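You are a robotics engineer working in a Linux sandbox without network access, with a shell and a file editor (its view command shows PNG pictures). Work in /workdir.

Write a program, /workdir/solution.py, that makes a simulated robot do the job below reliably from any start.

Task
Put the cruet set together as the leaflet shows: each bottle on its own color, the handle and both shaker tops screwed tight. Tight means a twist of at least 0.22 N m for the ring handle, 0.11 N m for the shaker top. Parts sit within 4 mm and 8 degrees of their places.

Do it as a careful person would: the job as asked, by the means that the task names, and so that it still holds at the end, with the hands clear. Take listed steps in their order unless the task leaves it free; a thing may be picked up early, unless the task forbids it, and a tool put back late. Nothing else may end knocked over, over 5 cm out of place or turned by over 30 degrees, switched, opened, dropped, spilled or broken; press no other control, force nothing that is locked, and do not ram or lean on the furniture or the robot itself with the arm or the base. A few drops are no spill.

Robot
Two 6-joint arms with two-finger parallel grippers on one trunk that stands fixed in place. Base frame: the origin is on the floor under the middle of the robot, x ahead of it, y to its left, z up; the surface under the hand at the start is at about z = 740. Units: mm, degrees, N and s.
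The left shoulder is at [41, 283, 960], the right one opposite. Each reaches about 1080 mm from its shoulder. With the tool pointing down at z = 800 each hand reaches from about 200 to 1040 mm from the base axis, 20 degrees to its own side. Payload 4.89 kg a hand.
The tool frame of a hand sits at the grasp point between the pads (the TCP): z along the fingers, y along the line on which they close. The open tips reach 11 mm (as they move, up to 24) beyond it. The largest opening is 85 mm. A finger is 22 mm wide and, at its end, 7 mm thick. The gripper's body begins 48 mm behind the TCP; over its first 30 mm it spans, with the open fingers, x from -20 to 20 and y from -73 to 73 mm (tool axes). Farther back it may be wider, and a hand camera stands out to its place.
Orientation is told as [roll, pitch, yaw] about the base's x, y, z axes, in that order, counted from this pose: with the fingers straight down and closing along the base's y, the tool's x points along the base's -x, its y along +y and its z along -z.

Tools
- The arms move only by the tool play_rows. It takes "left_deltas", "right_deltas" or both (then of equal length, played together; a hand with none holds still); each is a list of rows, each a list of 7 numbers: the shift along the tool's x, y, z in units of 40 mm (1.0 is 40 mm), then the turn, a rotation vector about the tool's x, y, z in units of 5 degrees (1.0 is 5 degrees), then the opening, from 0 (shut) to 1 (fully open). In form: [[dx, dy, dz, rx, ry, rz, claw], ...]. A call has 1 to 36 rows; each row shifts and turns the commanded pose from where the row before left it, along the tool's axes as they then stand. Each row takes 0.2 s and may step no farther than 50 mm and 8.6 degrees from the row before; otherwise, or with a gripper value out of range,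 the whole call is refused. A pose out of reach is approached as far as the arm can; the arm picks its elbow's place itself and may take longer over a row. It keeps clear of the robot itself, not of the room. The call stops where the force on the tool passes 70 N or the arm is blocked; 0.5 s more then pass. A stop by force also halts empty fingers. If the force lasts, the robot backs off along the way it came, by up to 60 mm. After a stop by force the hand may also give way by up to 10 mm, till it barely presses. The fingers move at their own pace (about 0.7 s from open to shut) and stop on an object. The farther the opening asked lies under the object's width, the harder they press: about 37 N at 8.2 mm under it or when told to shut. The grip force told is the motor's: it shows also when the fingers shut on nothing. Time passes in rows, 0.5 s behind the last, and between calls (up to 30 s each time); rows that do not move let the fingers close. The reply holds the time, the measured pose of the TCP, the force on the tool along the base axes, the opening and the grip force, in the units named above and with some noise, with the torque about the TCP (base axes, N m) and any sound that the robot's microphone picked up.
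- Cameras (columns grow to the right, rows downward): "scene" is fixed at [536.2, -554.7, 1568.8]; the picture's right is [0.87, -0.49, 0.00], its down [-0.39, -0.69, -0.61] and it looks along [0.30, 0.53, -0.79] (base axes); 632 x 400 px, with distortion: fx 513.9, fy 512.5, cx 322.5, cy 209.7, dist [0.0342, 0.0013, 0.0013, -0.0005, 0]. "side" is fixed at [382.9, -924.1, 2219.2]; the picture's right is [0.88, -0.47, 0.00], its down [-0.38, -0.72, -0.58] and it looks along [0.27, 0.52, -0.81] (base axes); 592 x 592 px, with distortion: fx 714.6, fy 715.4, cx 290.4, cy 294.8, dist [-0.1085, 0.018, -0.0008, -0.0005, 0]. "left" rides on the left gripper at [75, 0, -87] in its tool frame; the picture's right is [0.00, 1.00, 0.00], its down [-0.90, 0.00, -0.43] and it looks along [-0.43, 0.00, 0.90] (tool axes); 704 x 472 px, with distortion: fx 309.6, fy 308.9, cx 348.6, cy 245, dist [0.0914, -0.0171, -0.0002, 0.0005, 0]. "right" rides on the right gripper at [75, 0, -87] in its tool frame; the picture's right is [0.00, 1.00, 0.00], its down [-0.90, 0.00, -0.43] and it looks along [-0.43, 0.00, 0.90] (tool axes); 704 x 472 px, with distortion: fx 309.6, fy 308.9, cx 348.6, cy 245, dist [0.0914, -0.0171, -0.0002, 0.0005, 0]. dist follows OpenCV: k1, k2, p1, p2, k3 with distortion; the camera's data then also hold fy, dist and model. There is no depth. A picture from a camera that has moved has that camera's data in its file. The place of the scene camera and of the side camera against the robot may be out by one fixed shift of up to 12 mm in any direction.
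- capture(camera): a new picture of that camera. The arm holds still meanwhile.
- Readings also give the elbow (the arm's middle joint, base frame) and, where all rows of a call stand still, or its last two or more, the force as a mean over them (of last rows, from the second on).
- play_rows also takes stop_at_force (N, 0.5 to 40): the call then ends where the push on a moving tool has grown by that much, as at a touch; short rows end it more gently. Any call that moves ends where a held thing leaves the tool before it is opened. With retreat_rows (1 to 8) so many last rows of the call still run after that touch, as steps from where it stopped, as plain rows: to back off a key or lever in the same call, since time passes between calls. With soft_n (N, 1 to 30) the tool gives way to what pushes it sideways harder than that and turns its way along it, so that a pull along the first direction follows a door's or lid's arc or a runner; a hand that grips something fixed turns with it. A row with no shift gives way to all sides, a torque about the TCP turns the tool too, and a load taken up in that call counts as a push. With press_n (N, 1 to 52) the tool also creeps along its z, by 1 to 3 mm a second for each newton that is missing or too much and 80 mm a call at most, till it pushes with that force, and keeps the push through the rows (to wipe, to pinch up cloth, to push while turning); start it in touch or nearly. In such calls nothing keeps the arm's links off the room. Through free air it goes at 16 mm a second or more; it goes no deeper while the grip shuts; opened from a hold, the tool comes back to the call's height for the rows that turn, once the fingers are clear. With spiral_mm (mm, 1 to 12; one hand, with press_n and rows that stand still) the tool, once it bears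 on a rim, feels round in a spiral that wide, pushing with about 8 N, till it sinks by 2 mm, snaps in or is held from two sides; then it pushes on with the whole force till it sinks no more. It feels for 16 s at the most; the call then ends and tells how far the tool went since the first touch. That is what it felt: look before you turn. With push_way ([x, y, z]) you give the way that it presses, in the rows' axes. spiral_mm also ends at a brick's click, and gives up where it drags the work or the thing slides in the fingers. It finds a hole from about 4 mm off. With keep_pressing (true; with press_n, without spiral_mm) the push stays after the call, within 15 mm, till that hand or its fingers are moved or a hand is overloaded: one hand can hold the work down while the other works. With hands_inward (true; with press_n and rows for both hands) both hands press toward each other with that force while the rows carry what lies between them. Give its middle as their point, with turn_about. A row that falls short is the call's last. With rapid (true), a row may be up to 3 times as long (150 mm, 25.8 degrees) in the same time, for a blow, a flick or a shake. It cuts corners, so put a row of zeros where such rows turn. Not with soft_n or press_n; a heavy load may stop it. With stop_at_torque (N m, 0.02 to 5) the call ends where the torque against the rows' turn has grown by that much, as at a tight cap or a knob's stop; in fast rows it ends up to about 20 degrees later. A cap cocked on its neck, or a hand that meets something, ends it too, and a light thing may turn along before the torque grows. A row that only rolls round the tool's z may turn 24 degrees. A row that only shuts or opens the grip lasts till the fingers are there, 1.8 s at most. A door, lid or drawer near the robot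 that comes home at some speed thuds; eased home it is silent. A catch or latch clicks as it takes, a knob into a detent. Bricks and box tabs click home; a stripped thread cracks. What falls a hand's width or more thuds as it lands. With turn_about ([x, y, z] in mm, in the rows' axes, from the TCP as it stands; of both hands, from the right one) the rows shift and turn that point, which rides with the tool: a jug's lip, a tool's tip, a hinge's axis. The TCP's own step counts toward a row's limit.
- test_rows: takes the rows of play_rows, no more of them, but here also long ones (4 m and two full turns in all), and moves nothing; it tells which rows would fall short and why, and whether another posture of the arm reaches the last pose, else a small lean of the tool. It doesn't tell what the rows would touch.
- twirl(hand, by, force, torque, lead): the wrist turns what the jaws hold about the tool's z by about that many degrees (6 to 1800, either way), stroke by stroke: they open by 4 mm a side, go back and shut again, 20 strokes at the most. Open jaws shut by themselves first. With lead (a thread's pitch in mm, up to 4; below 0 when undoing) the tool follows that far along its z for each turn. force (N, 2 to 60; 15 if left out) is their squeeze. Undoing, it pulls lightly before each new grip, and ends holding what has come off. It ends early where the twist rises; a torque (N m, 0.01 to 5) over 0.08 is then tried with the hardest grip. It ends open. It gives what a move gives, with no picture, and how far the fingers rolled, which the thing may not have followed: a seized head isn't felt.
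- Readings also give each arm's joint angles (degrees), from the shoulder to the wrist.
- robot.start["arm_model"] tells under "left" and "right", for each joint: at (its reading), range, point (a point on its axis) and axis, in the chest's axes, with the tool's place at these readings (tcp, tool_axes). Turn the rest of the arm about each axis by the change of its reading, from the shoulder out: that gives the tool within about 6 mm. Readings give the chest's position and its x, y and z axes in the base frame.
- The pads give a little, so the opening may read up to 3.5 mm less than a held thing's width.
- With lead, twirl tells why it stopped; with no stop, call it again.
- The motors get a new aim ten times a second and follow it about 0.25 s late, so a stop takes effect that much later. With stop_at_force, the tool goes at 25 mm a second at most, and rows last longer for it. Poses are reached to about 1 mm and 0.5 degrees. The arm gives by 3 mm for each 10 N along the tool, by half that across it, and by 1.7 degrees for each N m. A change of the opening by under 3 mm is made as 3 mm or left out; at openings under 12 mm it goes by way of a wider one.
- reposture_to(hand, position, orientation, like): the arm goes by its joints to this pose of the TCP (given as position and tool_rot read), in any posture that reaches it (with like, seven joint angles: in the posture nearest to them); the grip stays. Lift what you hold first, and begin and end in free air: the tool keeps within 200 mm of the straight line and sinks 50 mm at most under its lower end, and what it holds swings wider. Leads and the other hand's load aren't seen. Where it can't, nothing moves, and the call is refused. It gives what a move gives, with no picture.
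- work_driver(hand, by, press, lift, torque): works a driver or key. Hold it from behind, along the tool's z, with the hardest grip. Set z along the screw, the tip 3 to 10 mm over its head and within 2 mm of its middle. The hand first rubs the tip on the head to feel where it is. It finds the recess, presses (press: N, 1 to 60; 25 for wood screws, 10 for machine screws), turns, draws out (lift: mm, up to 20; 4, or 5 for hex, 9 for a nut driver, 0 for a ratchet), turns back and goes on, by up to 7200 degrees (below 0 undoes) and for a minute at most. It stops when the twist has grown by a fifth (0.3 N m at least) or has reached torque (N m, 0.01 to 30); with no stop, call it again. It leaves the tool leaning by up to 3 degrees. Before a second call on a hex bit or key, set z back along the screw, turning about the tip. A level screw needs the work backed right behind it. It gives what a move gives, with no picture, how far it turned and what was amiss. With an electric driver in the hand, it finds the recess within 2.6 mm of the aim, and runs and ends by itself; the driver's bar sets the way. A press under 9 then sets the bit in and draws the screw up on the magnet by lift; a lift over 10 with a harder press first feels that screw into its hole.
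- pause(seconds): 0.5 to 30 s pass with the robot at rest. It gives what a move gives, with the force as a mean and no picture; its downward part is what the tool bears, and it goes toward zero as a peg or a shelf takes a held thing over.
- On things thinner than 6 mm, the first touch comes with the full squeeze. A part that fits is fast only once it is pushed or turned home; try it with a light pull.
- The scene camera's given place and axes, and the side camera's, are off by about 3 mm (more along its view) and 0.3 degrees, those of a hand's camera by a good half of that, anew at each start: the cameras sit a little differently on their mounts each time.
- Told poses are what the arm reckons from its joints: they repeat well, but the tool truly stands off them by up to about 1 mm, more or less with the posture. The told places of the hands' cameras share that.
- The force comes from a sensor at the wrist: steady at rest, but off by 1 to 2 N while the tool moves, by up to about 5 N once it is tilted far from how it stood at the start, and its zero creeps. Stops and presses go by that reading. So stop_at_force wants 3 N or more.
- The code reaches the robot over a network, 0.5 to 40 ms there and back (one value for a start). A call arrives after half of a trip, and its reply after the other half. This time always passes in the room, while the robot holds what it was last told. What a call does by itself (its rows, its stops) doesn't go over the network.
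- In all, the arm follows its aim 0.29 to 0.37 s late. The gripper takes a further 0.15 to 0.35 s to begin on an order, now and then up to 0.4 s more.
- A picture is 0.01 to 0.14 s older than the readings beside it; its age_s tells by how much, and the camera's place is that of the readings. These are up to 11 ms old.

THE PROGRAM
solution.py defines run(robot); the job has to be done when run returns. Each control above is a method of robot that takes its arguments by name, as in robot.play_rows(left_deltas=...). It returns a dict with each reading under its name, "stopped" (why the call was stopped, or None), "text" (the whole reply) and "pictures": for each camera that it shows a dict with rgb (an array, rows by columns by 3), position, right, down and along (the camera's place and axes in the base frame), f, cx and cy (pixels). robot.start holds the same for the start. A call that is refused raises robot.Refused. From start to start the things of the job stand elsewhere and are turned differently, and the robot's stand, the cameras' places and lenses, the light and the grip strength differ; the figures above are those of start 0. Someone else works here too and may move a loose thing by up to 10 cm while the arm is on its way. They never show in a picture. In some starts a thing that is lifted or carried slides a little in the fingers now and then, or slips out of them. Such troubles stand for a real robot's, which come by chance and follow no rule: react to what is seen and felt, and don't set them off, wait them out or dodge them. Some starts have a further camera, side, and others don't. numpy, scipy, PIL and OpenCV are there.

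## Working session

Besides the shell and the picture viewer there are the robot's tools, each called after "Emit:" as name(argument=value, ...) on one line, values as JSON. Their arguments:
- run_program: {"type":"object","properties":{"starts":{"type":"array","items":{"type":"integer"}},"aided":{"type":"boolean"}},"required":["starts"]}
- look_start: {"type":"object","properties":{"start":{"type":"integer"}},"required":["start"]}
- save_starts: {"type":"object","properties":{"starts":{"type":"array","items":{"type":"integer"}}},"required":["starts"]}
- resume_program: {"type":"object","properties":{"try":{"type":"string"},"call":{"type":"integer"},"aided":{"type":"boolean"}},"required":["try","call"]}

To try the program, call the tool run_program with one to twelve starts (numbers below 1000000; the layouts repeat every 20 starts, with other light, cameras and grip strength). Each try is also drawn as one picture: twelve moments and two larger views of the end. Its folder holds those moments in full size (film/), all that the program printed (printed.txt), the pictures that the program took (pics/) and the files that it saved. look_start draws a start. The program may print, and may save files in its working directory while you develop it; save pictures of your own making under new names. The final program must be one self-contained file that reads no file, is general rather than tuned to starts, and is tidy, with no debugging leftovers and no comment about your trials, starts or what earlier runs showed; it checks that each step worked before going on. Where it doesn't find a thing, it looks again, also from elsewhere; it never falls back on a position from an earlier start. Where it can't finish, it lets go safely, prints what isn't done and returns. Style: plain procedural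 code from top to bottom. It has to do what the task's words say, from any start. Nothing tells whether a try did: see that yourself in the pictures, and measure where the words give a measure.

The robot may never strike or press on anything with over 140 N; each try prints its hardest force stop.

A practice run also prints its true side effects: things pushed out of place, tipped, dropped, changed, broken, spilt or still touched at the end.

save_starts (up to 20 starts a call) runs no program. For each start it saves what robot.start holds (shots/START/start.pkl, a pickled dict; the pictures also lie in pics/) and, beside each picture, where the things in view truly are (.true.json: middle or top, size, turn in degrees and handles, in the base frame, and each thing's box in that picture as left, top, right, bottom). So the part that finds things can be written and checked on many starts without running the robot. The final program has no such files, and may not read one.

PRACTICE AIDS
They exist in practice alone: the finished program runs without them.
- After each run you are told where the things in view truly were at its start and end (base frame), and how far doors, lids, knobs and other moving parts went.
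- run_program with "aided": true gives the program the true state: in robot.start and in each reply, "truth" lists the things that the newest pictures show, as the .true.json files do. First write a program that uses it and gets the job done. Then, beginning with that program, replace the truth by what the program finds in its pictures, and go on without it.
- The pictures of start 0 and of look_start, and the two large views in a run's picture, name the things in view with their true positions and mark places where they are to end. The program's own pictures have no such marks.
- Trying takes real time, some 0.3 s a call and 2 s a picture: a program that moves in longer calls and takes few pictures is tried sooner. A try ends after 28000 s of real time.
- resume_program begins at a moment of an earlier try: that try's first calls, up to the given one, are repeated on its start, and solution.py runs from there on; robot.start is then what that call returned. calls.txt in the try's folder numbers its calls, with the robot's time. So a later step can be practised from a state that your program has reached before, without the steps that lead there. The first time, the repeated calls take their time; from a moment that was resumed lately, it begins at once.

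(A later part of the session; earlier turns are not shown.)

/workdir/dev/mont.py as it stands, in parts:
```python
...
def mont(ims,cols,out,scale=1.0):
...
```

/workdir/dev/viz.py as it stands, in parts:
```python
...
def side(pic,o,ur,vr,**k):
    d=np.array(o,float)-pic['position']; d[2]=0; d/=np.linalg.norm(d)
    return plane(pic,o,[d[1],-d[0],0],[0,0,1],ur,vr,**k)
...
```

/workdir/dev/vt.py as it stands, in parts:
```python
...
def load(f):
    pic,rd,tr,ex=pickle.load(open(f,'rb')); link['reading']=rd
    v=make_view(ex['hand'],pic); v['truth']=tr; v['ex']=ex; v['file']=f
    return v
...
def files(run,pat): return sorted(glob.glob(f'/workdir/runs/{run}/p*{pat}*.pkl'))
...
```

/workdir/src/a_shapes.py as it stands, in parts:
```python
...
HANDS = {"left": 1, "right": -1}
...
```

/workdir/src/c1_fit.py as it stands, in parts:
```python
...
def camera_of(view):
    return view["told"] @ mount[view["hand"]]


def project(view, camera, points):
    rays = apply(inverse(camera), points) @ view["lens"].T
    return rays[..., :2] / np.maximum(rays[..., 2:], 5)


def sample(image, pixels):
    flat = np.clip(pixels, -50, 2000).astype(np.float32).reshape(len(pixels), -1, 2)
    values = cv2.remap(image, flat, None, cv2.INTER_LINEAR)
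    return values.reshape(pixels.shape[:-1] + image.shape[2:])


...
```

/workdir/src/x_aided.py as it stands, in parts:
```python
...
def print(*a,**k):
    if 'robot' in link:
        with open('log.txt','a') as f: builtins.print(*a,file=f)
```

```bash
cd /workdir; cat src/d_handling.py src/e_steps.py src/x_aided.py
```

```text
# ---------------------------------------------------------------- picking up and putting down

# kind: height of the grip on the part, lowest height for the finger tips, width there, closing directions
ANY_WAY, SQUARE_ON = range(0, 360, 15), range(0, 360, 90)
GRIPS = {"base": (61, 51.5, 10.2, SQUARE_ON), "frame": (14, 5.5, 25, ANY_WAY),
         "handle": (70, 50, 8, (0, 180)), "socket": (11, 1.5, 24, ANY_WAY),
         "pepper": (57, 46, 36, SQUARE_ON), "salt": (57, 46, 36, SQUARE_ON),
         "vinegar": (69, 56, 36, SQUARE_ON), "oil": (69, 56, 36, SQUARE_ON),
         "top": (11, 5, 29, ANY_WAY), "stopper": (30, 22.6, 21, ANY_WAY)}
STAND_OFF = 85


def grip_depth(pose, pad, lowest, width):
    """How far the tips may pass the gripped point, given in the pose of the pads on the part."""
    tool = pose @ pad
    floor = pose[2, 3] + lowest if lean(pose) < 30 else TABLE + 2
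    if tool[2, 2] > -0.6:
        return -1
    return (tool[2, 3] - floor - 11 * abs(tool[2, 0]) - (width / 2 + 7) * abs(tool[2, 1])) / -tool[2, 2]


def strain(hand, tool):
    """A cost for slanted, far or wound-up poses."""
    far = np.linalg.norm(tool[:2, 3] - shoulder_of(hand)[:2])
    return 0.12 * (180 - lean(tool)) + 0.004 * far + 0.006 * abs(spin_of(hand, tool))


def crowding(hand, tool, width, points):
    """A cost for coming close to other things on the way in or out along the fingers."""
    least = min(room(hand, tool @ shift(0, 0, -back), width, points) for back in (0, 25, 50))
    if least < 2 or table_room(tool, width) < 0:
        return math.inf
    return max(0, 14 - least) ** 2 / 12


def plan_grasp(name, pose, goals, square=False, rise_by=60, sweep=0):
    """The best way to take a part from a pose to one of the goals. With square, the fingers lie along its axis."""
    points = obstacles(name)
    lying = name == "handle" and lean(pose) > 30
    height, lowest, width, ways = GRIPS["socket" if lying else kind_of(name)]
    floors = TABLE, goals[0][2, 3] + lowest - 3 if goals[0][2, 3] > TABLE + 10 and lean(goals[0]) < 1 else TABLE
    near = [np.vstack([points[:1], points[(np.linalg.norm(points[:, :2] - at[:2, 3], axis=1) < 420)
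                                          & (points[:, 2] > floor)]]) for at, floor in zip((pose, goals[0]), floors)]
    options = []
    for way in ways:
        for slant in (0,) if square else range(-136, 137, 8):
            for aside in (0, -6, 6) if name in BOTTLES and abs(slant) < 10 else (0,):
                pad = shift(0, 0, height) @ turn(0, 0, way) @ turn(0, slant, 0) @ DOWN @ shift(aside, 0, 0)
                depth = min(grip_depth(pose, pad, lowest, width), height - lowest if height > 11 else 9)
                for hand in HANDS:
                    tool = pose @ pad @ shift(0, 0, depth - tip_reach(width))
                    if depth > 1.5 and reachable(hand, tool, tool @ shift(0, 0, -STAND_OFF), shift(0, 0, 30) @ tool):
                        cost = strain(hand, tool) + 0.1 * abs(aside) + (hand != link.get("hand"))
                        options.append((cost, hand, pad, depth, tool))
    best = {"cost": math.inf}
    for cost, hand, pad, depth, tool in sorted(options, key=lambda option: option[0]):
        if cost + 2 > best["cost"]:
            break
        squeeze, margin = min((crowding(hand, tool, width + m, near[0]) + (20 - m) / 3, m) for m in (20, 10))
        for goal in goals:
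            reach = min(depth, grip_depth(goal, pad, lowest, width))
            hold = pad @ shift(0, 0, reach - tip_reach(width))
            end = goal @ hold
            if reach < 1.5 or cost + squeeze + strain(hand, end) > best["cost"]:
                continue
            ends = [end @ turn(0, 0, sweep), end @ turn(0, 0, -sweep)] if sweep else [end]
            if reachable(hand, *ends, shift(0, 0, rise_by) @ end, end @ shift(0, 0, -STAND_OFF)):
                total = cost + squeeze + strain(hand, end) + max(crowding(hand, e, width + 8, near[1]) for e in ends)
                if total < best["cost"]:
                    best = {"cost": total, "hand": hand, "name": name, "hold": hold, "goal": goal,
                            "width": width, "open": width + margin}
    return best if "hand" in best else None


def holding(grasp):
    return abs(reading(grasp["hand"], "gripper_width") - grasp["width"] + 0.8) < 3.5


def pick_up(grasp):
    """Look at the part from close by, grip it and lift it. False if that didn't work."""
    hand, name, hold = grasp["hand"], grasp["name"], grasp["hold"]
    use(hand)
    link["hand"], claw[hand], expected = hand, grasp["open"], place[name]
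    travel(hand, expected @ hold @ shift(0, 0, -STAND_OFF))
    if not look_at(hand, name):
        del place[name]
        return False
    tool = place[name] @ hold
    if gap(expected, place[name]) > 6 or angle(expected, place[name]) > 8 or not reachable(hand, tool):
        return False
    settle(hand, tool @ shift(0, 0, -STAND_OFF + 30))
    stopped = move(hand, tool, stride=10, stop_at_force=8)
    if not stopped:
        settle(hand, tool)
        jaws(hand, 0)
        grasp["hold"] = inverse(place[name]) @ measured(hand)
        if holding(grasp) and not rise(hand, 22, stride=8) and holding(grasp):
            return True
    let_go(grasp, grasp["open"])
    del place[name]
    return False


def let_go(grasp, width=None):
    hand = grasp["hand"]
    jaws(hand, width or grasp["width"] + 8)
    back = aim[hand] @ shift(0, 0, -STAND_OFF)
    move(hand, raised(hand, back, 0), stride=20)


def carry(grasp, above):
    """Bring the held part over its goal and see how it sits in the fingers."""
    hand, name = grasp["hand"], grasp["name"]
    stopped = travel(hand, shift(0, 0, above) @ grasp["goal"] @ grasp["hold"], (name, inverse(grasp["hold"])))
    return not stopped and holding(grasp) and look_in_hand(grasp)


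def touch_down(grasp, goal, above, force=4):
    """Lower the part from above a goal till it touches. Returns how high it then is over the goal."""
    hand, tool = grasp["hand"], goal @ grasp["hold"]
    settle(hand, shift(0, 0, above) @ tool)
    move(hand, shift(0, 0, -5) @ tool, stride=4, stop_at_force=force)
    return measured(hand)[2, 3] - tool[2, 3]


def put_down(grasp):
    """Set the held part on the table at its goal."""
    name = grasp["name"]
    done = carry(grasp, 20)
    if done:
        touch_down(grasp, grasp["goal"], 12, 8 if name == "base" else 3)
        place[name] = grasp["goal"]
    else:
        del place[name]
    let_go(grasp, grasp["width"] + 14)
    return done


def free_spot(name, within, near):
    """A place on the table for a part, with room round it, that the hands in within reach from straight above."""
    x, y = np.meshgrid(np.arange(540, 860, 10.0), np.arange(-560, 561, 10.0))
    spots = np.c_[x.ravel(), y.ravel()]
    points = obstacles(name)
    size = np.linalg.norm(MODELS[kind_of(name)]["cloud"][:, :2], axis=1).max()
    space = cKDTree(points[:, :2]).query(spots)[0] - size
    tall = cKDTree(points[(points[:, 2] > TABLE + 45) | (points[:, 2] == 0), :2]).query(spots)[0] - size
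    far = np.max([np.linalg.norm(spots - shoulder_of(hand)[:2], axis=1) - reach
                  for hand, reach in within.items()], axis=0)
    cost = (np.linalg.norm(spots - near, axis=1) / 100 + np.maximum(0, far) / 10
            + np.maximum(0, 45 - space) / 4 + np.maximum(0, 85 - tall) / 15
            + 100 * (space < 8) + 100 * (table_margin(spots) < size + 15))
    return spots[np.argmin(cost)]


def rest_poses(name):
    """The ways in which a part can rest on the table, standing first."""
    lying = {"handle": shift(0, 0, 13.9) @ turn(97, 0, 0), "top": shift(0, 0, 14.5) @ turn(90, 0, 0),
             "stopper": shift(0, 0, 10.4) @ turn(90, 0, 0)}
    lying.update({bottle: shift(0, 0, 18) @ turn(90, 0, 0) for bottle in BOTTLES})
    kind = kind_of(name)
    poses = [np.eye(4)] + ([lying[kind]] if kind in lying else [])
    return poses + ([shift(0, 0, 22) @ turn(180, 0, 0)] if kind == "top" else [])


def nearest_hands(name):
    return sorted(HANDS, key=lambda hand: np.linalg.norm(place[name][:3, 3] - shoulder_of(hand)))


def spot_goals(name, hand, rest):
    spot = free_spot(name, {hand: 780, nearest_hands("base")[0]: 720}, place[name][:2, 3])
    return [shift(*spot, TABLE) @ turn(0, 0, yaw) @ rest for yaw in range(0, 360, 30)]


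def set_out(name):
    """Stand a part up within easy reach, or else lay it there so that it can be stood up next."""
    pose, rests = place[name], rest_poses(name)
    for hand in nearest_hands(name):
        standing = spot_goals(name, hand, rests[0])
        grasp = plan_grasp(name, pose, standing)
        if not grasp and rests[1:]:
            lying = [goal for goal in spot_goals(name, hand, rests[1]) if plan_grasp(name, goal, standing)]
            grasp = lying and plan_grasp(name, pose, lying)
        if grasp:
            return pick_up(grasp) and put_down(grasp)
    del place[name]
    return False


# ---------------------------------------------------------------- the leaflet's steps

def seat_of(name, on):
    """Where a part belongs; on names the bottle that a top or stopper goes on."""
    base = place["base"]
    if name in BOTTLES:
        return base @ shift(*POCKETS[name], POCKET_FLOOR)
    if on:
        return shift(*(place[on] @ shift(0, 0, HEIGHTS[on] - 12))[:3, 3]) @ shift(*-base[:3, 3]) @ base
    return base @ shift(0, 0, FRAME_SEAT if name == "frame" else HANDLE_SEAT)


def feel_in(grasp, above, seated, step, twist=0):
    """Lower the part onto its goal. While it lands too high, lift it and try a little aside."""
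    tries = [(0, 0, 0)] + [(0, 0, s * twist) for s in (1, -1) if twist]
    tries += [(r * step * math.cos(a), r * step * math.sin(a), 0)
              for r in (1, 2) for a in np.arange(6 * r) * np.pi / (3 * r)]
    for x, y, yaw in tries:
        goal = grasp["goal"] @ shift(x, y, 0) @ turn(0, 0, yaw)
        height = touch_down(grasp, goal, above)
        if not holding(grasp):
            return False
        if height < seated:
            grasp["goal"] = goal
            return True
        above = height + 4
        rise(grasp["hand"], 4)
    return False


def twist_of(hand):
    play(hand, [aim[hand]] * 2)
    return float(measured(hand)[:3, 2] @ reading(hand, "torque"))


def roll(hand, degrees, pitch=0.0, **options):
    """Turn the tool about its own axis, clockwise from above, and follow a thread's pitch."""
    count = math.ceil(abs(degrees) / (6 if options else 20))
    step = turn(0, 0, degrees / count) @ shift(0, 0, pitch * degrees / count / 360)
    return play(hand, [aim[hand] @ np.linalg.matrix_power(step, i + 1) for i in range(count)], **options)


def screw(grasp, middle, stroke, pitch, tight):
    """Screw the held part down in strokes about the wrist angle middle, till the twist is tight."""
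    hand, turned_by = grasp["hand"], 0
    while turned_by < 360 * (6 / pitch + 1):
        left = spin_of(hand, aim[hand]) - (middle - stroke / 2)
        stopped = left > 1 and roll(hand, left, pitch, stop_at_torque=0.08)
        turned_by += left
        if not holding(grasp):
            return False
        if stopped:
            twists = []
            for _ in range(14):
                twists.append(-twist_of(hand))
                print("   twist", twists[-1], measured(hand)[2, 3])
                if twists[-1] > tight:
                    return True
                roll(hand, 2.5)
            if max(twists) > 0.8 * tight:
                return True
        jaws(hand, grasp["width"] + (8 if stroke < 180 else 52))
        roll(hand, -stroke)
        jaws(hand, 0)
    return False


def fit_frame(grasp, on):
    return feel_in(grasp, PIN_TOP - FRAME_SEAT + 6, 2.5, 1.0, 2.5)


def fit_handle(grasp, on):
    return feel_in(grasp, PIN_TOP - HANDLE_SEAT + 6, 8, 1.0) and screw(grasp, 0, 180, 1, 0.36)


def fit_bottle(grasp, on):
    return feel_in(grasp, 48, 2, 1.3, 2.5)


def fit_top(grasp, on):
    middle = spin_of(grasp["hand"], grasp["goal"] @ grasp["hold"])
    return feel_in(grasp, 18, 8, 1.5) and screw(grasp, middle, 70, 2, 0.19)


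def fit_stopper(grasp, on):
    hand = grasp["hand"]
    if not feel_in(grasp, 18, 10.3, 0.8):
        return False
    tool = grasp["goal"] @ grasp["hold"]
    move(hand, shift(0, 0, -8) @ tool, stride=2, stop_at_force=14)
    print("   pushed", measured(hand)[2, 3] - tool[2, 3], reading(hand, "ft_force"))
    jaws(hand, grasp["width"] + 8)
    dome = grasp["goal"] @ shift(0, 0, 41 + tip_reach(0)) @ shift(0, 0, -grasp["hold"][2, 3]) @ grasp["hold"]
    move(hand, shift(0, 0, 16) @ dome, stride=15)
    jaws(hand, 0)
    move(hand, shift(0, 0, -20) @ dome, stride=2, stop_at_force=38)
    print("   pressed", measured(hand)[2, 3] - dome[2, 3], reading(hand, "ft_force"))
    rise(hand, 20)
    return True


def goals_for(name, on):
    seat = seat_of(name, on)
    if kind_of(name) == "top":
        post = place["base"][:2, 3] - seat[:2, 3]
        seat = shift(*seat[:3, 3]) @ turn(0, 0, math.degrees(math.atan2(post[1], post[0])))
    return [seat @ turn(0, 0, yaw) for yaw in range(0, 360, 90 if name in BOTTLES or name == "frame" else 15)]


def fit(name, put_in, above, on=None):
    """Take a part and put it in its seat; begin again wherever something goes wrong."""
    for _ in range(10):
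        if name not in place and not search(name):
            return False
        square = kind_of(name) in ("handle", "top", "stopper")
        grasp = lean(place[name]) < 30 and plan_grasp(name, place[name], goals_for(name, on), square, above + 50, 35 * (kind_of(name) == 'top'))
        if not grasp:
            set_out(name)
        elif pick_up(grasp):
            if carry(grasp, above) and put_in(grasp, on):
                place[name] = seat_of(name, on) if on else measured(grasp["hand"]) @ inverse(grasp["hold"])
                fitted.append(name)
                let_go(grasp)
                return True
            print("   FAILED", name)
            if holding(grasp):
                rise(grasp["hand"], above)
                grasp["goal"] = shift(*free_spot(name, {grasp["hand"]: 720}, aim[grasp["hand"]][:2, 3]), TABLE) @ shift(
                    *-grasp["goal"][:3, 3]) @ grasp["goal"]
                put_down(grasp)
            else:
                del place[name]
                let_go(grasp)
    return False


def set_base():
    """Have the base where both hands reach it from straight above, with room round it."""
    for _ in range(6):
        if "base" not in place and not search("base"):
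            return False
        spot = free_spot("base", dict.fromkeys(HANDS, 770), place["base"][:2, 3])
        if np.linalg.norm(spot - place["base"][:2, 3]) < 25:
            return True
        goals = [shift(*spot, TABLE) @ turn(0, 0, yaw) for yaw in range(0, 360, 15)]
        grasp = plan_grasp("base", place["base"], goals)
        if grasp and pick_up(grasp) and put_down(grasp):
            return True
    return False


def run(robot):
    link.update(robot=robot, reading=robot.start)
    for hand in HANDS:
        aim[hand], claw[hand] = measured(hand), 85.0
    survey()
    set_base()
    for hand in HANDS:
        calibrate(hand)
    fit("frame", fit_frame, 45)
    fit("handle", fit_handle, 30)
    for name in BOTTLES:
        fit(name, fit_bottle, 58)
    fit("top1", fit_top, 30, "salt")
    fit("top2", fit_top, 30, "pepper")
    fit("stopper1", fit_stopper, 30, "oil")
    fit("stopper2", fit_stopper, 30, "vinegar")
    for hand in HANDS:
        park(hand)
    print("not done:", [name for name in PARTS[1:] if name not in fitted])

import pickle
NAMES={'cruet stand base':'base','bottle frame':'frame','oil cruet':'oil','vinegar cruet':'vinegar','salt shaker':'salt','pepper shaker':'pepper','ring handle':'handle','shaker top':'top','cruet stopper':'stopper','stopper holder':'holder'}
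D={'n':0}
def tpose(t):
    return shift(*t['centre'])@turn(0,0,t['yaw'])@turn(t['tilt'],0,0)@shift(0,0,-t['size'][2]/2)
def snap(hand,tag,extra=None):
    r=link['robot'].capture(camera=hand)
    D['n']+=1
    pickle.dump((r['pictures'][hand],{k:v for k,v in link['reading'].items() if k not in('pictures','arm_model')},r.get('truth'),dict(hand=hand,place=dict(place),fitted=list(fitted),extra=extra)),open(f"p{D['n']:03d}_{tag}.pkl",'wb'))
    return r['truth']
def fix(name,T):
    if lean(T)<8:
        T=shift(T[0,3],T[1,3],TABLE if abs(T[2,3]-TABLE)<2 else T[2,3])@turn(0,0,turn_of(T)[2] if lean(T)<1 else math.degrees(math.atan2(T[1,0],T[0,0])))
    return T
def absorb(truth):
    for t in truth:
        k=NAMES.get(t['name'])
        if not k: continue
        T=fix(k,tpose(t))
        names=[k+'1',k+'2'] if k in('top','stopper') else [k]
        if any(n in place and gap(place[n],T)<15 for n in names): continue
        for n in names:
            if n not in place: place[n]=T; print('found',n,t['centre'],t['yaw'],t['tilt']); break
def survey():
    for hand,s in HANDS.items():
        use(hand); claw[hand]=85.
        for x,y in [(560,430),(800,430),(800,140),(560,140)]:
            travel(hand,shift(x,s*y,1020)@turn(0,-5,0)@DOWN); absorb(snap(hand,'survey'))
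def search(name):
    survey(); return name in place
def table_margin(spots): return spots[:,0]-440
def look_at(hand,name):
    ts=[t for t in snap(hand,'look_'+name) if NAMES.get(t['name'])==kind_of(name)]
    ts=[(gap(fix(name,tpose(t)),place[name]),fix(name,tpose(t)),t) for t in ts]
    if not ts: print('LOOK none',name); return False
    d,T,t=min(ts,key=lambda x:x[0])
    if d>3: print('LOOK moved',name,round(d),t['centre'],t['yaw'],t['tilt'])
    if d>120: return False
    if kind_of(name) in('top','stopper') and lean(T)<8: T=shift(*(T[:3,3]-place[name][:3,3]))@place[name]
    place[name]=T
    return True
def look_in_hand(g):
    hand,name=g['hand'],g['name']
    E=measured(hand)@inverse(g['hold'])
    for t in snap(hand,'held_'+name,dict(g)):
        if NAMES.get(t['name'])==kind_of(name):
            c=apply(E,np.array([0,0,t['size'][2]/2])); d=measured(hand)[:3,:3].T@(t['centre']-c)
            if np.linalg.norm(d)<60:
                print('HELD',name,'off(tool)',d.round(1),'tilt',t['tilt'],'exp',round(lean(E)),'w',reading(hand,'gripper_width'),'SLID' if np.linalg.norm(d)>2 or abs(t['tilt']-lean(E))>2 else '')
                if np.linalg.norm(d)>1.5: g['hold']=inverse(shift(*(t['centre']-c))@E)@measured(hand)
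    return True
def calibrate(hand):
    use(hand); claw[hand]=85.
    b=place['base']
    for spin,z in ((-135,150),(-45,105),(45,150),(135,105)):
        travel(hand,tool_pose(hand,b[:3,3]+[0,0,z],np.array([0,0,-1.]),spin)); tr=snap(hand,'calib')
    for t in tr:
        if NAMES.get(t['name'])=='base': place['base']=fix('base',tpose(t))
_play=play
def play(hand,poses,**o):
    st=_play(hand,poses,**o)
    r=link['reading']
    snd=[l for l in r['text'].split('\n') if 'sound' in l or 'hear' in l or 'short' in l]
    if (st and not o) or snd: print('  !!',hand,r['clock'],st,snd,reading(hand,'position'),reading(hand,'gripper_width'))
    return st
def wrap(fn,show):
    def w(*a,**k):
        r=fn(*a,**k); print(fn.__name__,f"t={link['reading']['clock']:.0f}",show(r,*a)); return r
    return w
pick_up=wrap(pick_up,lambda r,g:(g['name'],g['hand'],r,'tilt',round(180-lean(aim[g['hand']])),'cost',round(float(g['cost']),1),'w',reading(g['hand'],'gripper_width')))
put_down=wrap(put_down,lambda r,g:(g['name'],r,g['goal'][:3,3].round().tolist()))
touch_down=wrap(touch_down,lambda r,g,*a:(g['name'],round(float(r),1),reading(g['hand'],'ft_force')))
screw=wrap(screw,lambda r,g,*a:(g['name'],r))
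_sl=let_go
def let_go(g,w=None):
    _sl(g,w)
    if g['name'] in fitted:
        for t in snap(g['hand'],'after_'+g['name']):
            if NAMES.get(t['name'])==kind_of(g['name']) and gap(tpose(t),place[g['name']])<30:
                print('AFTER',g['name'],t['centre'],t['yaw'],t['tilt'],t['foot_top_z'])
                if g['name'] in BOTTLES: place[g['name']]=fix(0,tpose(t))
import builtins
def print(*a,**k):
    if 'robot' in link:
        with open('log.txt','a') as f: builtins.print(*a,file=f)
```

```bash
cd /workdir; cat dev/vt.py; cat /tmp/t3.py; ls runs/015_start5 | head -100; cat dev/mont.py
```

```text
import sys,glob,pickle,time,os,re
src=''.join(open('/workdir/src/'+f).read() for f in os.environ.get('SRC','a_shapes.py b_motion.py c1_fit.py').split())
exec(compile(src,'src','exec'))
from mont import mont
np.set_printoptions(suppress=True,precision=2,linewidth=200)
NAMES={'cruet stand base':'base','bottle frame':'frame','oil cruet':'oil','vinegar cruet':'vinegar','salt shaker':'salt','pepper shaker':'pepper','ring handle':'handle','shaker top':'top','cruet stopper':'stopper','stopper holder':'holder'}
def tpose(t):
    T=shift(*t['centre'])@turn(0,0,t['yaw'])@turn(t['tilt'],0,0)@shift(0,0,-t['size'][2]/2)
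    if t['tilt']==0 and abs(T[2,3]-740)<1: T[2,3]=740
    return T
def load(f):
    pic,rd,tr,ex=pickle.load(open(f,'rb')); link['reading']=rd
    v=make_view(ex['hand'],pic); v['truth']=tr; v['ex']=ex; v['file']=f
    return v
def settruth(v):
    place.clear()
    for t in v['truth']:
        k=NAMES.get(t['name'])
        if k:
            if k in('top','stopper'): k+='2' if k+'1' in place else '1'
            place[k]=tpose(t)
def files(run,pat): return sorted(glob.glob(f'/workdir/runs/{run}/p*{pat}*.pkl'))
def draw(v,items,sc=5,pad=12,size=None,raw=False):
    cam=camera_of(v); P=np.vstack([project(v,cam,cloud_of(n,T)) for n,T in items])
    lo=np.maximum(P.min(0)-pad,0).astype(int); hi=np.minimum(P.max(0)+pad,[703,471]).astype(int)
    if size: sc=size/max(hi-lo)
    im=np.clip(v['rgb'][lo[1]:hi[1],lo[0]:hi[0],::-1],0,255).astype(np.uint8)
    im=cv2.resize(im,None,fx=sc,fy=sc,interpolation=cv2.INTER_CUBIC)
    if not raw:
      for n,T in items:
        pts,nr,w=outline_of(v,n,T)
        for q in (project(v,cam,apply(T,pts))-lo+.5)*sc-.5: cv2.circle(im,(int(round(q[0]*8)),int(round(q[1]*8))),10,(255,0,255),-1,cv2.LINE_AA,3)
    return im
def calib(run,hand):
    vs=[v for v in map(load,files(run,'calib')) if v['hand']==hand]
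    settruth(vs[-1]); B=place['base']
    mount[hand]=np.eye(4)
    def at(x,v): return B@shift(x[0],x[1],0)@turn(0,0,x[2]), v['told']@shift(*x[3:6])@turn(*x[6:9])
    x,sh=fit_edges(vs,'base',at,[1,1,1,1.5,1.5,2,.25,.25,.25],(2,1,.7,.7))
    mount[hand]=shift(*x[3:6])@turn(*x[6:9])
    return vs,x,sh,at(x,vs[0])[0]
def mounts(run):
    f=f'/tmp/mount_{run}.pkl'
    if os.path.exists(f): mount.update(pickle.load(open(f,'rb'))); return
    for h in HANDS: calib(run,h)
    pickle.dump(dict(mount),open(f,'wb'))
def target(v):
    """name in place (after settruth) of the part that this picture is about, and the expected pose"""
    tag=os.path.basename(v['file'])[:-4].split('_'); nm=tag[2]; settruth(v)
    E=v['tool']@inverse(v['ex']['extra']['hold']) if tag[1]=='held' else v['ex']['place'][nm]
    if tag[1]=='held':
        L=inverse(v['tool'])@E; z=-L[:3,3]@L[:3,2]; L=shift(0,-(L[:3,3]+z*L[:3,2])[1],0)@L; E=v['tool']@L
    c=[n for n in place if kind_of(n)==kind_of(nm)]
    if not c: return None,None
    n=min(c,key=lambda n:gap(place[n],E))
    return (n,E) if gap(place[n],E)<9 else (None,None)
def fitone(v):
    n,E=target(v)
    if n is None: return None
    tag=os.path.basename(v['file'])[:-4].split('_')[1]; rnd=kind_of(n) in('top','stopper')
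    if tag=='held':
        ax=v['tool']@shift(0,0,12)
        T,sh=refine([v],n,E,[1,.5,2.5,.5,2,2 if n=='frame' else 0 if rnd else .5],ax)
    elif tag=='after': E=place[n]; T,sh=refine([v],n,E,[1,1,.5,1,1,0 if rnd else 2])
    else: T,sh=refine([v],n,E,[2,2,0,0,0,0 if rnd else 2])
    return n,E,T,sh
import sys; sys.path.insert(0,'/workdir/dev')
from dims import *
ims=[]
for run,pat,k in [x.split(':') for x in sys.argv[1:]]:
    run='015_start'+run; mounts(run); v=load(files(run,pat)[int(k)]); n,E,T,sh=fitone(v); print(pat,round(sh,2),(T-E)[:3,3],turn_of(T@inverse(E)))
    ims+=[draw(v,[(n,T)],size=350,raw=True),draw(v,[(n,T)],size=350)]
mont(ims,4,'m1.png')
calls.txt
film
film.png
log.txt
p001_survey.pkl
p002_survey.pkl
p003_survey.pkl
p004_survey.pkl
p005_survey.pkl
p006_survey.pkl
p007_survey.pkl
p008_survey.pkl
p009_look_base.pkl
p010_held_base.pkl
p011_calib.pkl
p012_calib.pkl
p013_calib.pkl
p014_calib.pkl
p015_calib.pkl
p016_calib.pkl
p017_calib.pkl
p018_calib.pkl
p019_look_frame.pkl
p020_held_frame.pkl
p021_after_frame.pkl
p022_look_handle.pkl
p023_held_handle.pkl
p024_look_handle.pkl
p025_held_handle.pkl
p026_after_handle.pkl
p027_look_pepper.pkl
p028_held_pepper.pkl
p029_after_pepper.pkl
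p030_look_salt.pkl
p031_held_salt.pkl
p032_after_salt.pkl
p033_look_vinegar.pkl
p034_held_vinegar.pkl
p035_after_vinegar.pkl
p036_look_oil.pkl
p037_held_oil.pkl
p038_after_oil.pkl
p039_look_top1.pkl
p040_held_top1.pkl
p041_after_top1.pkl
p042_look_top2.pkl
p043_held_top2.pkl
p044_after_top2.pkl
p045_look_stopper1.pkl
p046_held_stopper1.pkl
p047_after_stopper1.pkl
p048_look_stopper2.pkl
p049_held_stopper2.pkl
p050_after_stopper2.pkl
pics
printed.txt
solution.py
import sys,cv2,numpy as np
def mont(ims,cols,out,scale=1.0):
    ims=[cv2.resize(i,None,fx=scale,fy=scale,interpolation=cv2.INTER_AREA if scale<1 else cv2.INTER_CUBIC) if scale!=1 else i for i in ims]
    h=max(i.shape[0] for i in ims);w=max(i.shape[1] for i in ims)
    rows=(len(ims)+cols-1)//cols
    M=np.zeros((rows*h,cols*w,3),np.uint8)
    for k,i in enumerate(ims):
        if i.ndim==2: i=cv2.cvtColor(i,cv2.COLOR_GRAY2BGR)
        M[k//cols*h:k//cols*h+i.shape[0],k%cols*w:k%cols*w+i.shape[1]]=i
    cv2.imwrite(out,M)
if __name__=='__main__':
    mont([cv2.imread(f) for f in sys.argv[4:]],int(sys.argv[2]),sys.argv[1],float(sys.argv[3]))
```

View /workdir/start0/pics/000_scene.png

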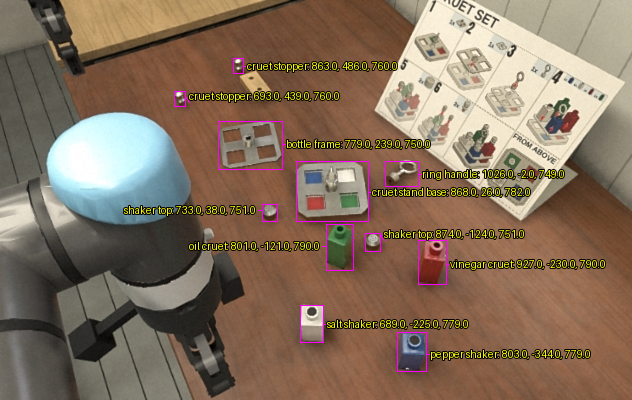

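```bash
cd /workdir/dev; export OMP_NUM_THREADS=1; cat > /tmp/s1.py <<'E'
import sys; sys.path.insert(0,'/workdir/dev')
from vt import *
run='015_start'+sys.argv[1]
ims=[np.clip(load(f)['rgb'][...,::-1],0,255).astype(np.uint8) for f in files(run,'survey')[:8]]
mont(ims,3,'m1.png',0.8)
E
python3 /tmp/s1.py 5
```

```text
(no output)
```

View /workdir/dev/m1.png

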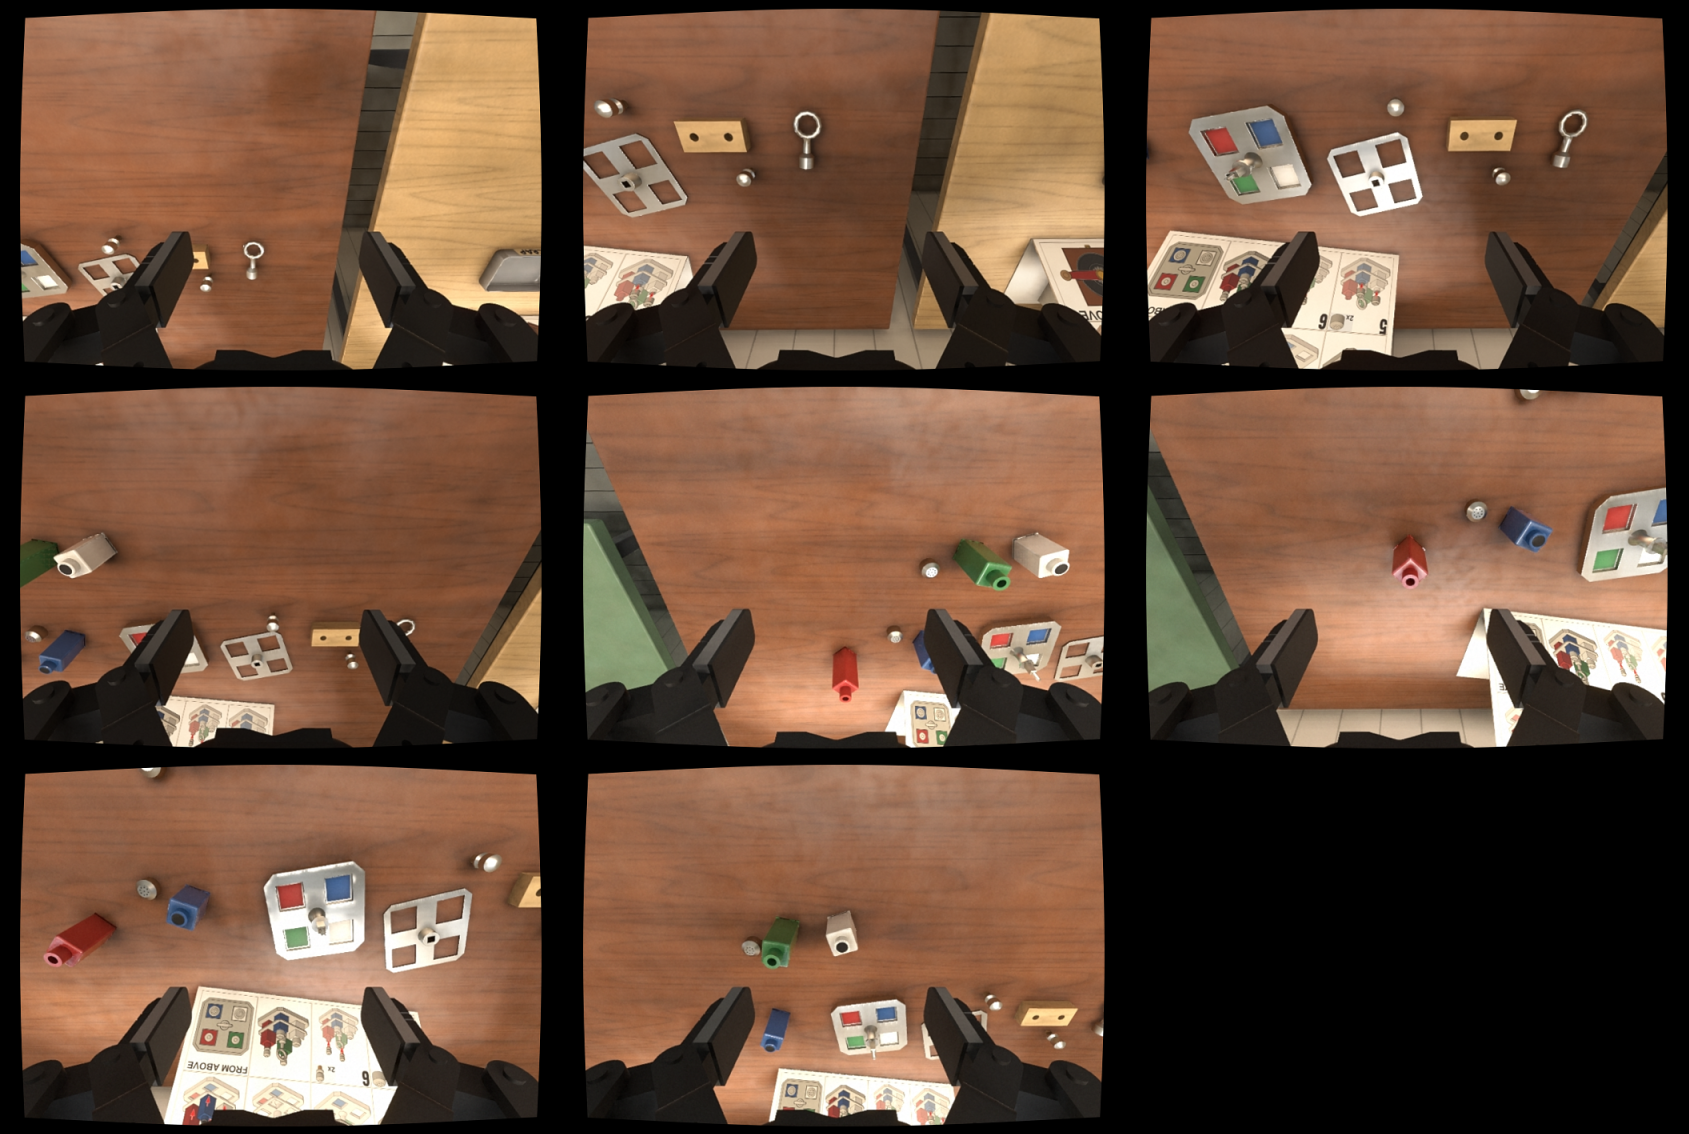

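```bash
cd /workdir/dev; export OMP_NUM_THREADS=1; cat > /tmp/s2.py <<'E'
import sys; sys.path.insert(0,'/workdir/dev')
from vt import *
def feats(v):
    c=np.log(np.maximum(cv2.GaussianBlur(v['rgb'],(0,0),0.7),0)+10)
    return np.dstack([c[...,0]-c[...,1],c[...,1]-c[...,2],c.mean(2)])
for r in range(1,13):
    run='015_start%d'%r
    out=[]
    for h in HANDS:
        m=[]
        for v in map(load,files(run,'survey')[:8]):
            if v['hand']!=h: continue
            g=np.array([(x,y,740) for x in range(500,1000,20) for y in range(-550,550,20)],float)
            p=project(v,camera_of(v),g); ok=(sample(v['inside'],p)>0)&(p[:,1]<280)
            m.append(np.median(sample(feats(v),p)[ok],axis=0))
        m=np.array(m); out.append(f"{h} {m.mean(0)} +-{m.std(0)}")
    print(r,*out)
import json
for s in range(20):
    d=json.load(open(glob.glob(f'/workdir/shots/{s}/pics/*side.true.json')[0])) if glob.glob(f'/workdir/shots/{s}/pics/*side.true.json') else json.load(open(glob.glob(f'/workdir/shots/{s}/pics/*scene.true.json')[0]))
    if s==0: print(str(d)[:600])
ims=[cv2.imread(glob.glob(f'/workdir/shots/{s}/pics/*scene.png')[0]) for s in range(20)]
mont(ims,4,'m1.png',0.7)
E
python3 /tmp/s2.py
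```

```text
1 left [0.34 0.27 4.61] +-[0.01 0.01 0.09] right [0.38 0.31 4.58] +-[0.01 0.01 0.05]
2 left [0.33 0.28 4.77] +-[0.01 0.01 0.02] right [0.37 0.3  5.  ] +-[0.01 0.   0.03]
3 left [0.35 0.26 4.67] +-[0.01 0.01 0.07] right [0.33 0.29 4.85] +-[0.02 0.02 0.04]
4 left [0.33 0.26 4.73] +-[0.02 0.02 0.08] right [0.36 0.27 4.67] +-[0.02 0.02 0.03]
5 left [0.4  0.31 4.6 ] +-[0.02 0.02 0.08] right [0.36 0.28 4.77] +-[0.03 0.04 0.05]
6 left [0.33 0.28 4.79] +-[0.01 0.01 0.09] right [0.35 0.29 4.87] +-[0.02 0.02 0.13]
7 left [0.28 0.23 4.93] +-[0.01 0.01 0.09] right [0.34 0.28 5.02] +-[0.   0.   0.04]
8 left [0.34 0.26 4.83] +-[0.02 0.01 0.04] right [0.38 0.28 4.78] +-[0.01 0.01 0.04]
9 left [0.27 0.24 4.5 ] +-[0.01 0.01 0.07] right [0.33 0.27 4.85] +-[0.01 0.01 0.05]
10 left [0.31 0.2  4.76] +-[0.02 0.02 0.06] right [0.29 0.19 4.91] +-[0.02 0.02 0.08]
11 left [0.35 0.26 4.77] +-[0.01 0.01 0.08] right [0.39 0.29 4.7 ] +-[0.   0.01 0.05]
12 left [0.3  0.23 4.84] +-[0.03 0.02 0.13] right [0.34 0.27 4.91] +-[0.03 0.02 0.06]
{'time_s': 0.0, 'things': [{'name': 'cruet stand base', 'centre': [868.0, 26.0, 782.0], 'size': [140.0, 140.0, 84.0], 'yaw': 155.0, 'tilt': 0, 'foot_top_z': [740.0, 824.0], 'box': [258, 270, 315, 319]}, {'name': 'bottle frame', 'centre': [779.0, 239.0, 750.0], 'size': [128.0, 128.0, 21.0], 'yaw': -106.0, 'tilt': 0, 'foot_top_z': [740.0, 761.0], 'box': [194, 231, 247, 273]}, {'name': 'oil cruet', 'centre': [801.0, -121.0, 790.0], 'size': [36.0, 36.0, 100.0], 'yaw': -145.0, 'tilt': 0, 'foot_top_z': [740.0, 840.0], 'box': [280, 324, 300, 358]}, {'name': 'cruet stopper', 'centre': [863.0, 486.0, 7
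```

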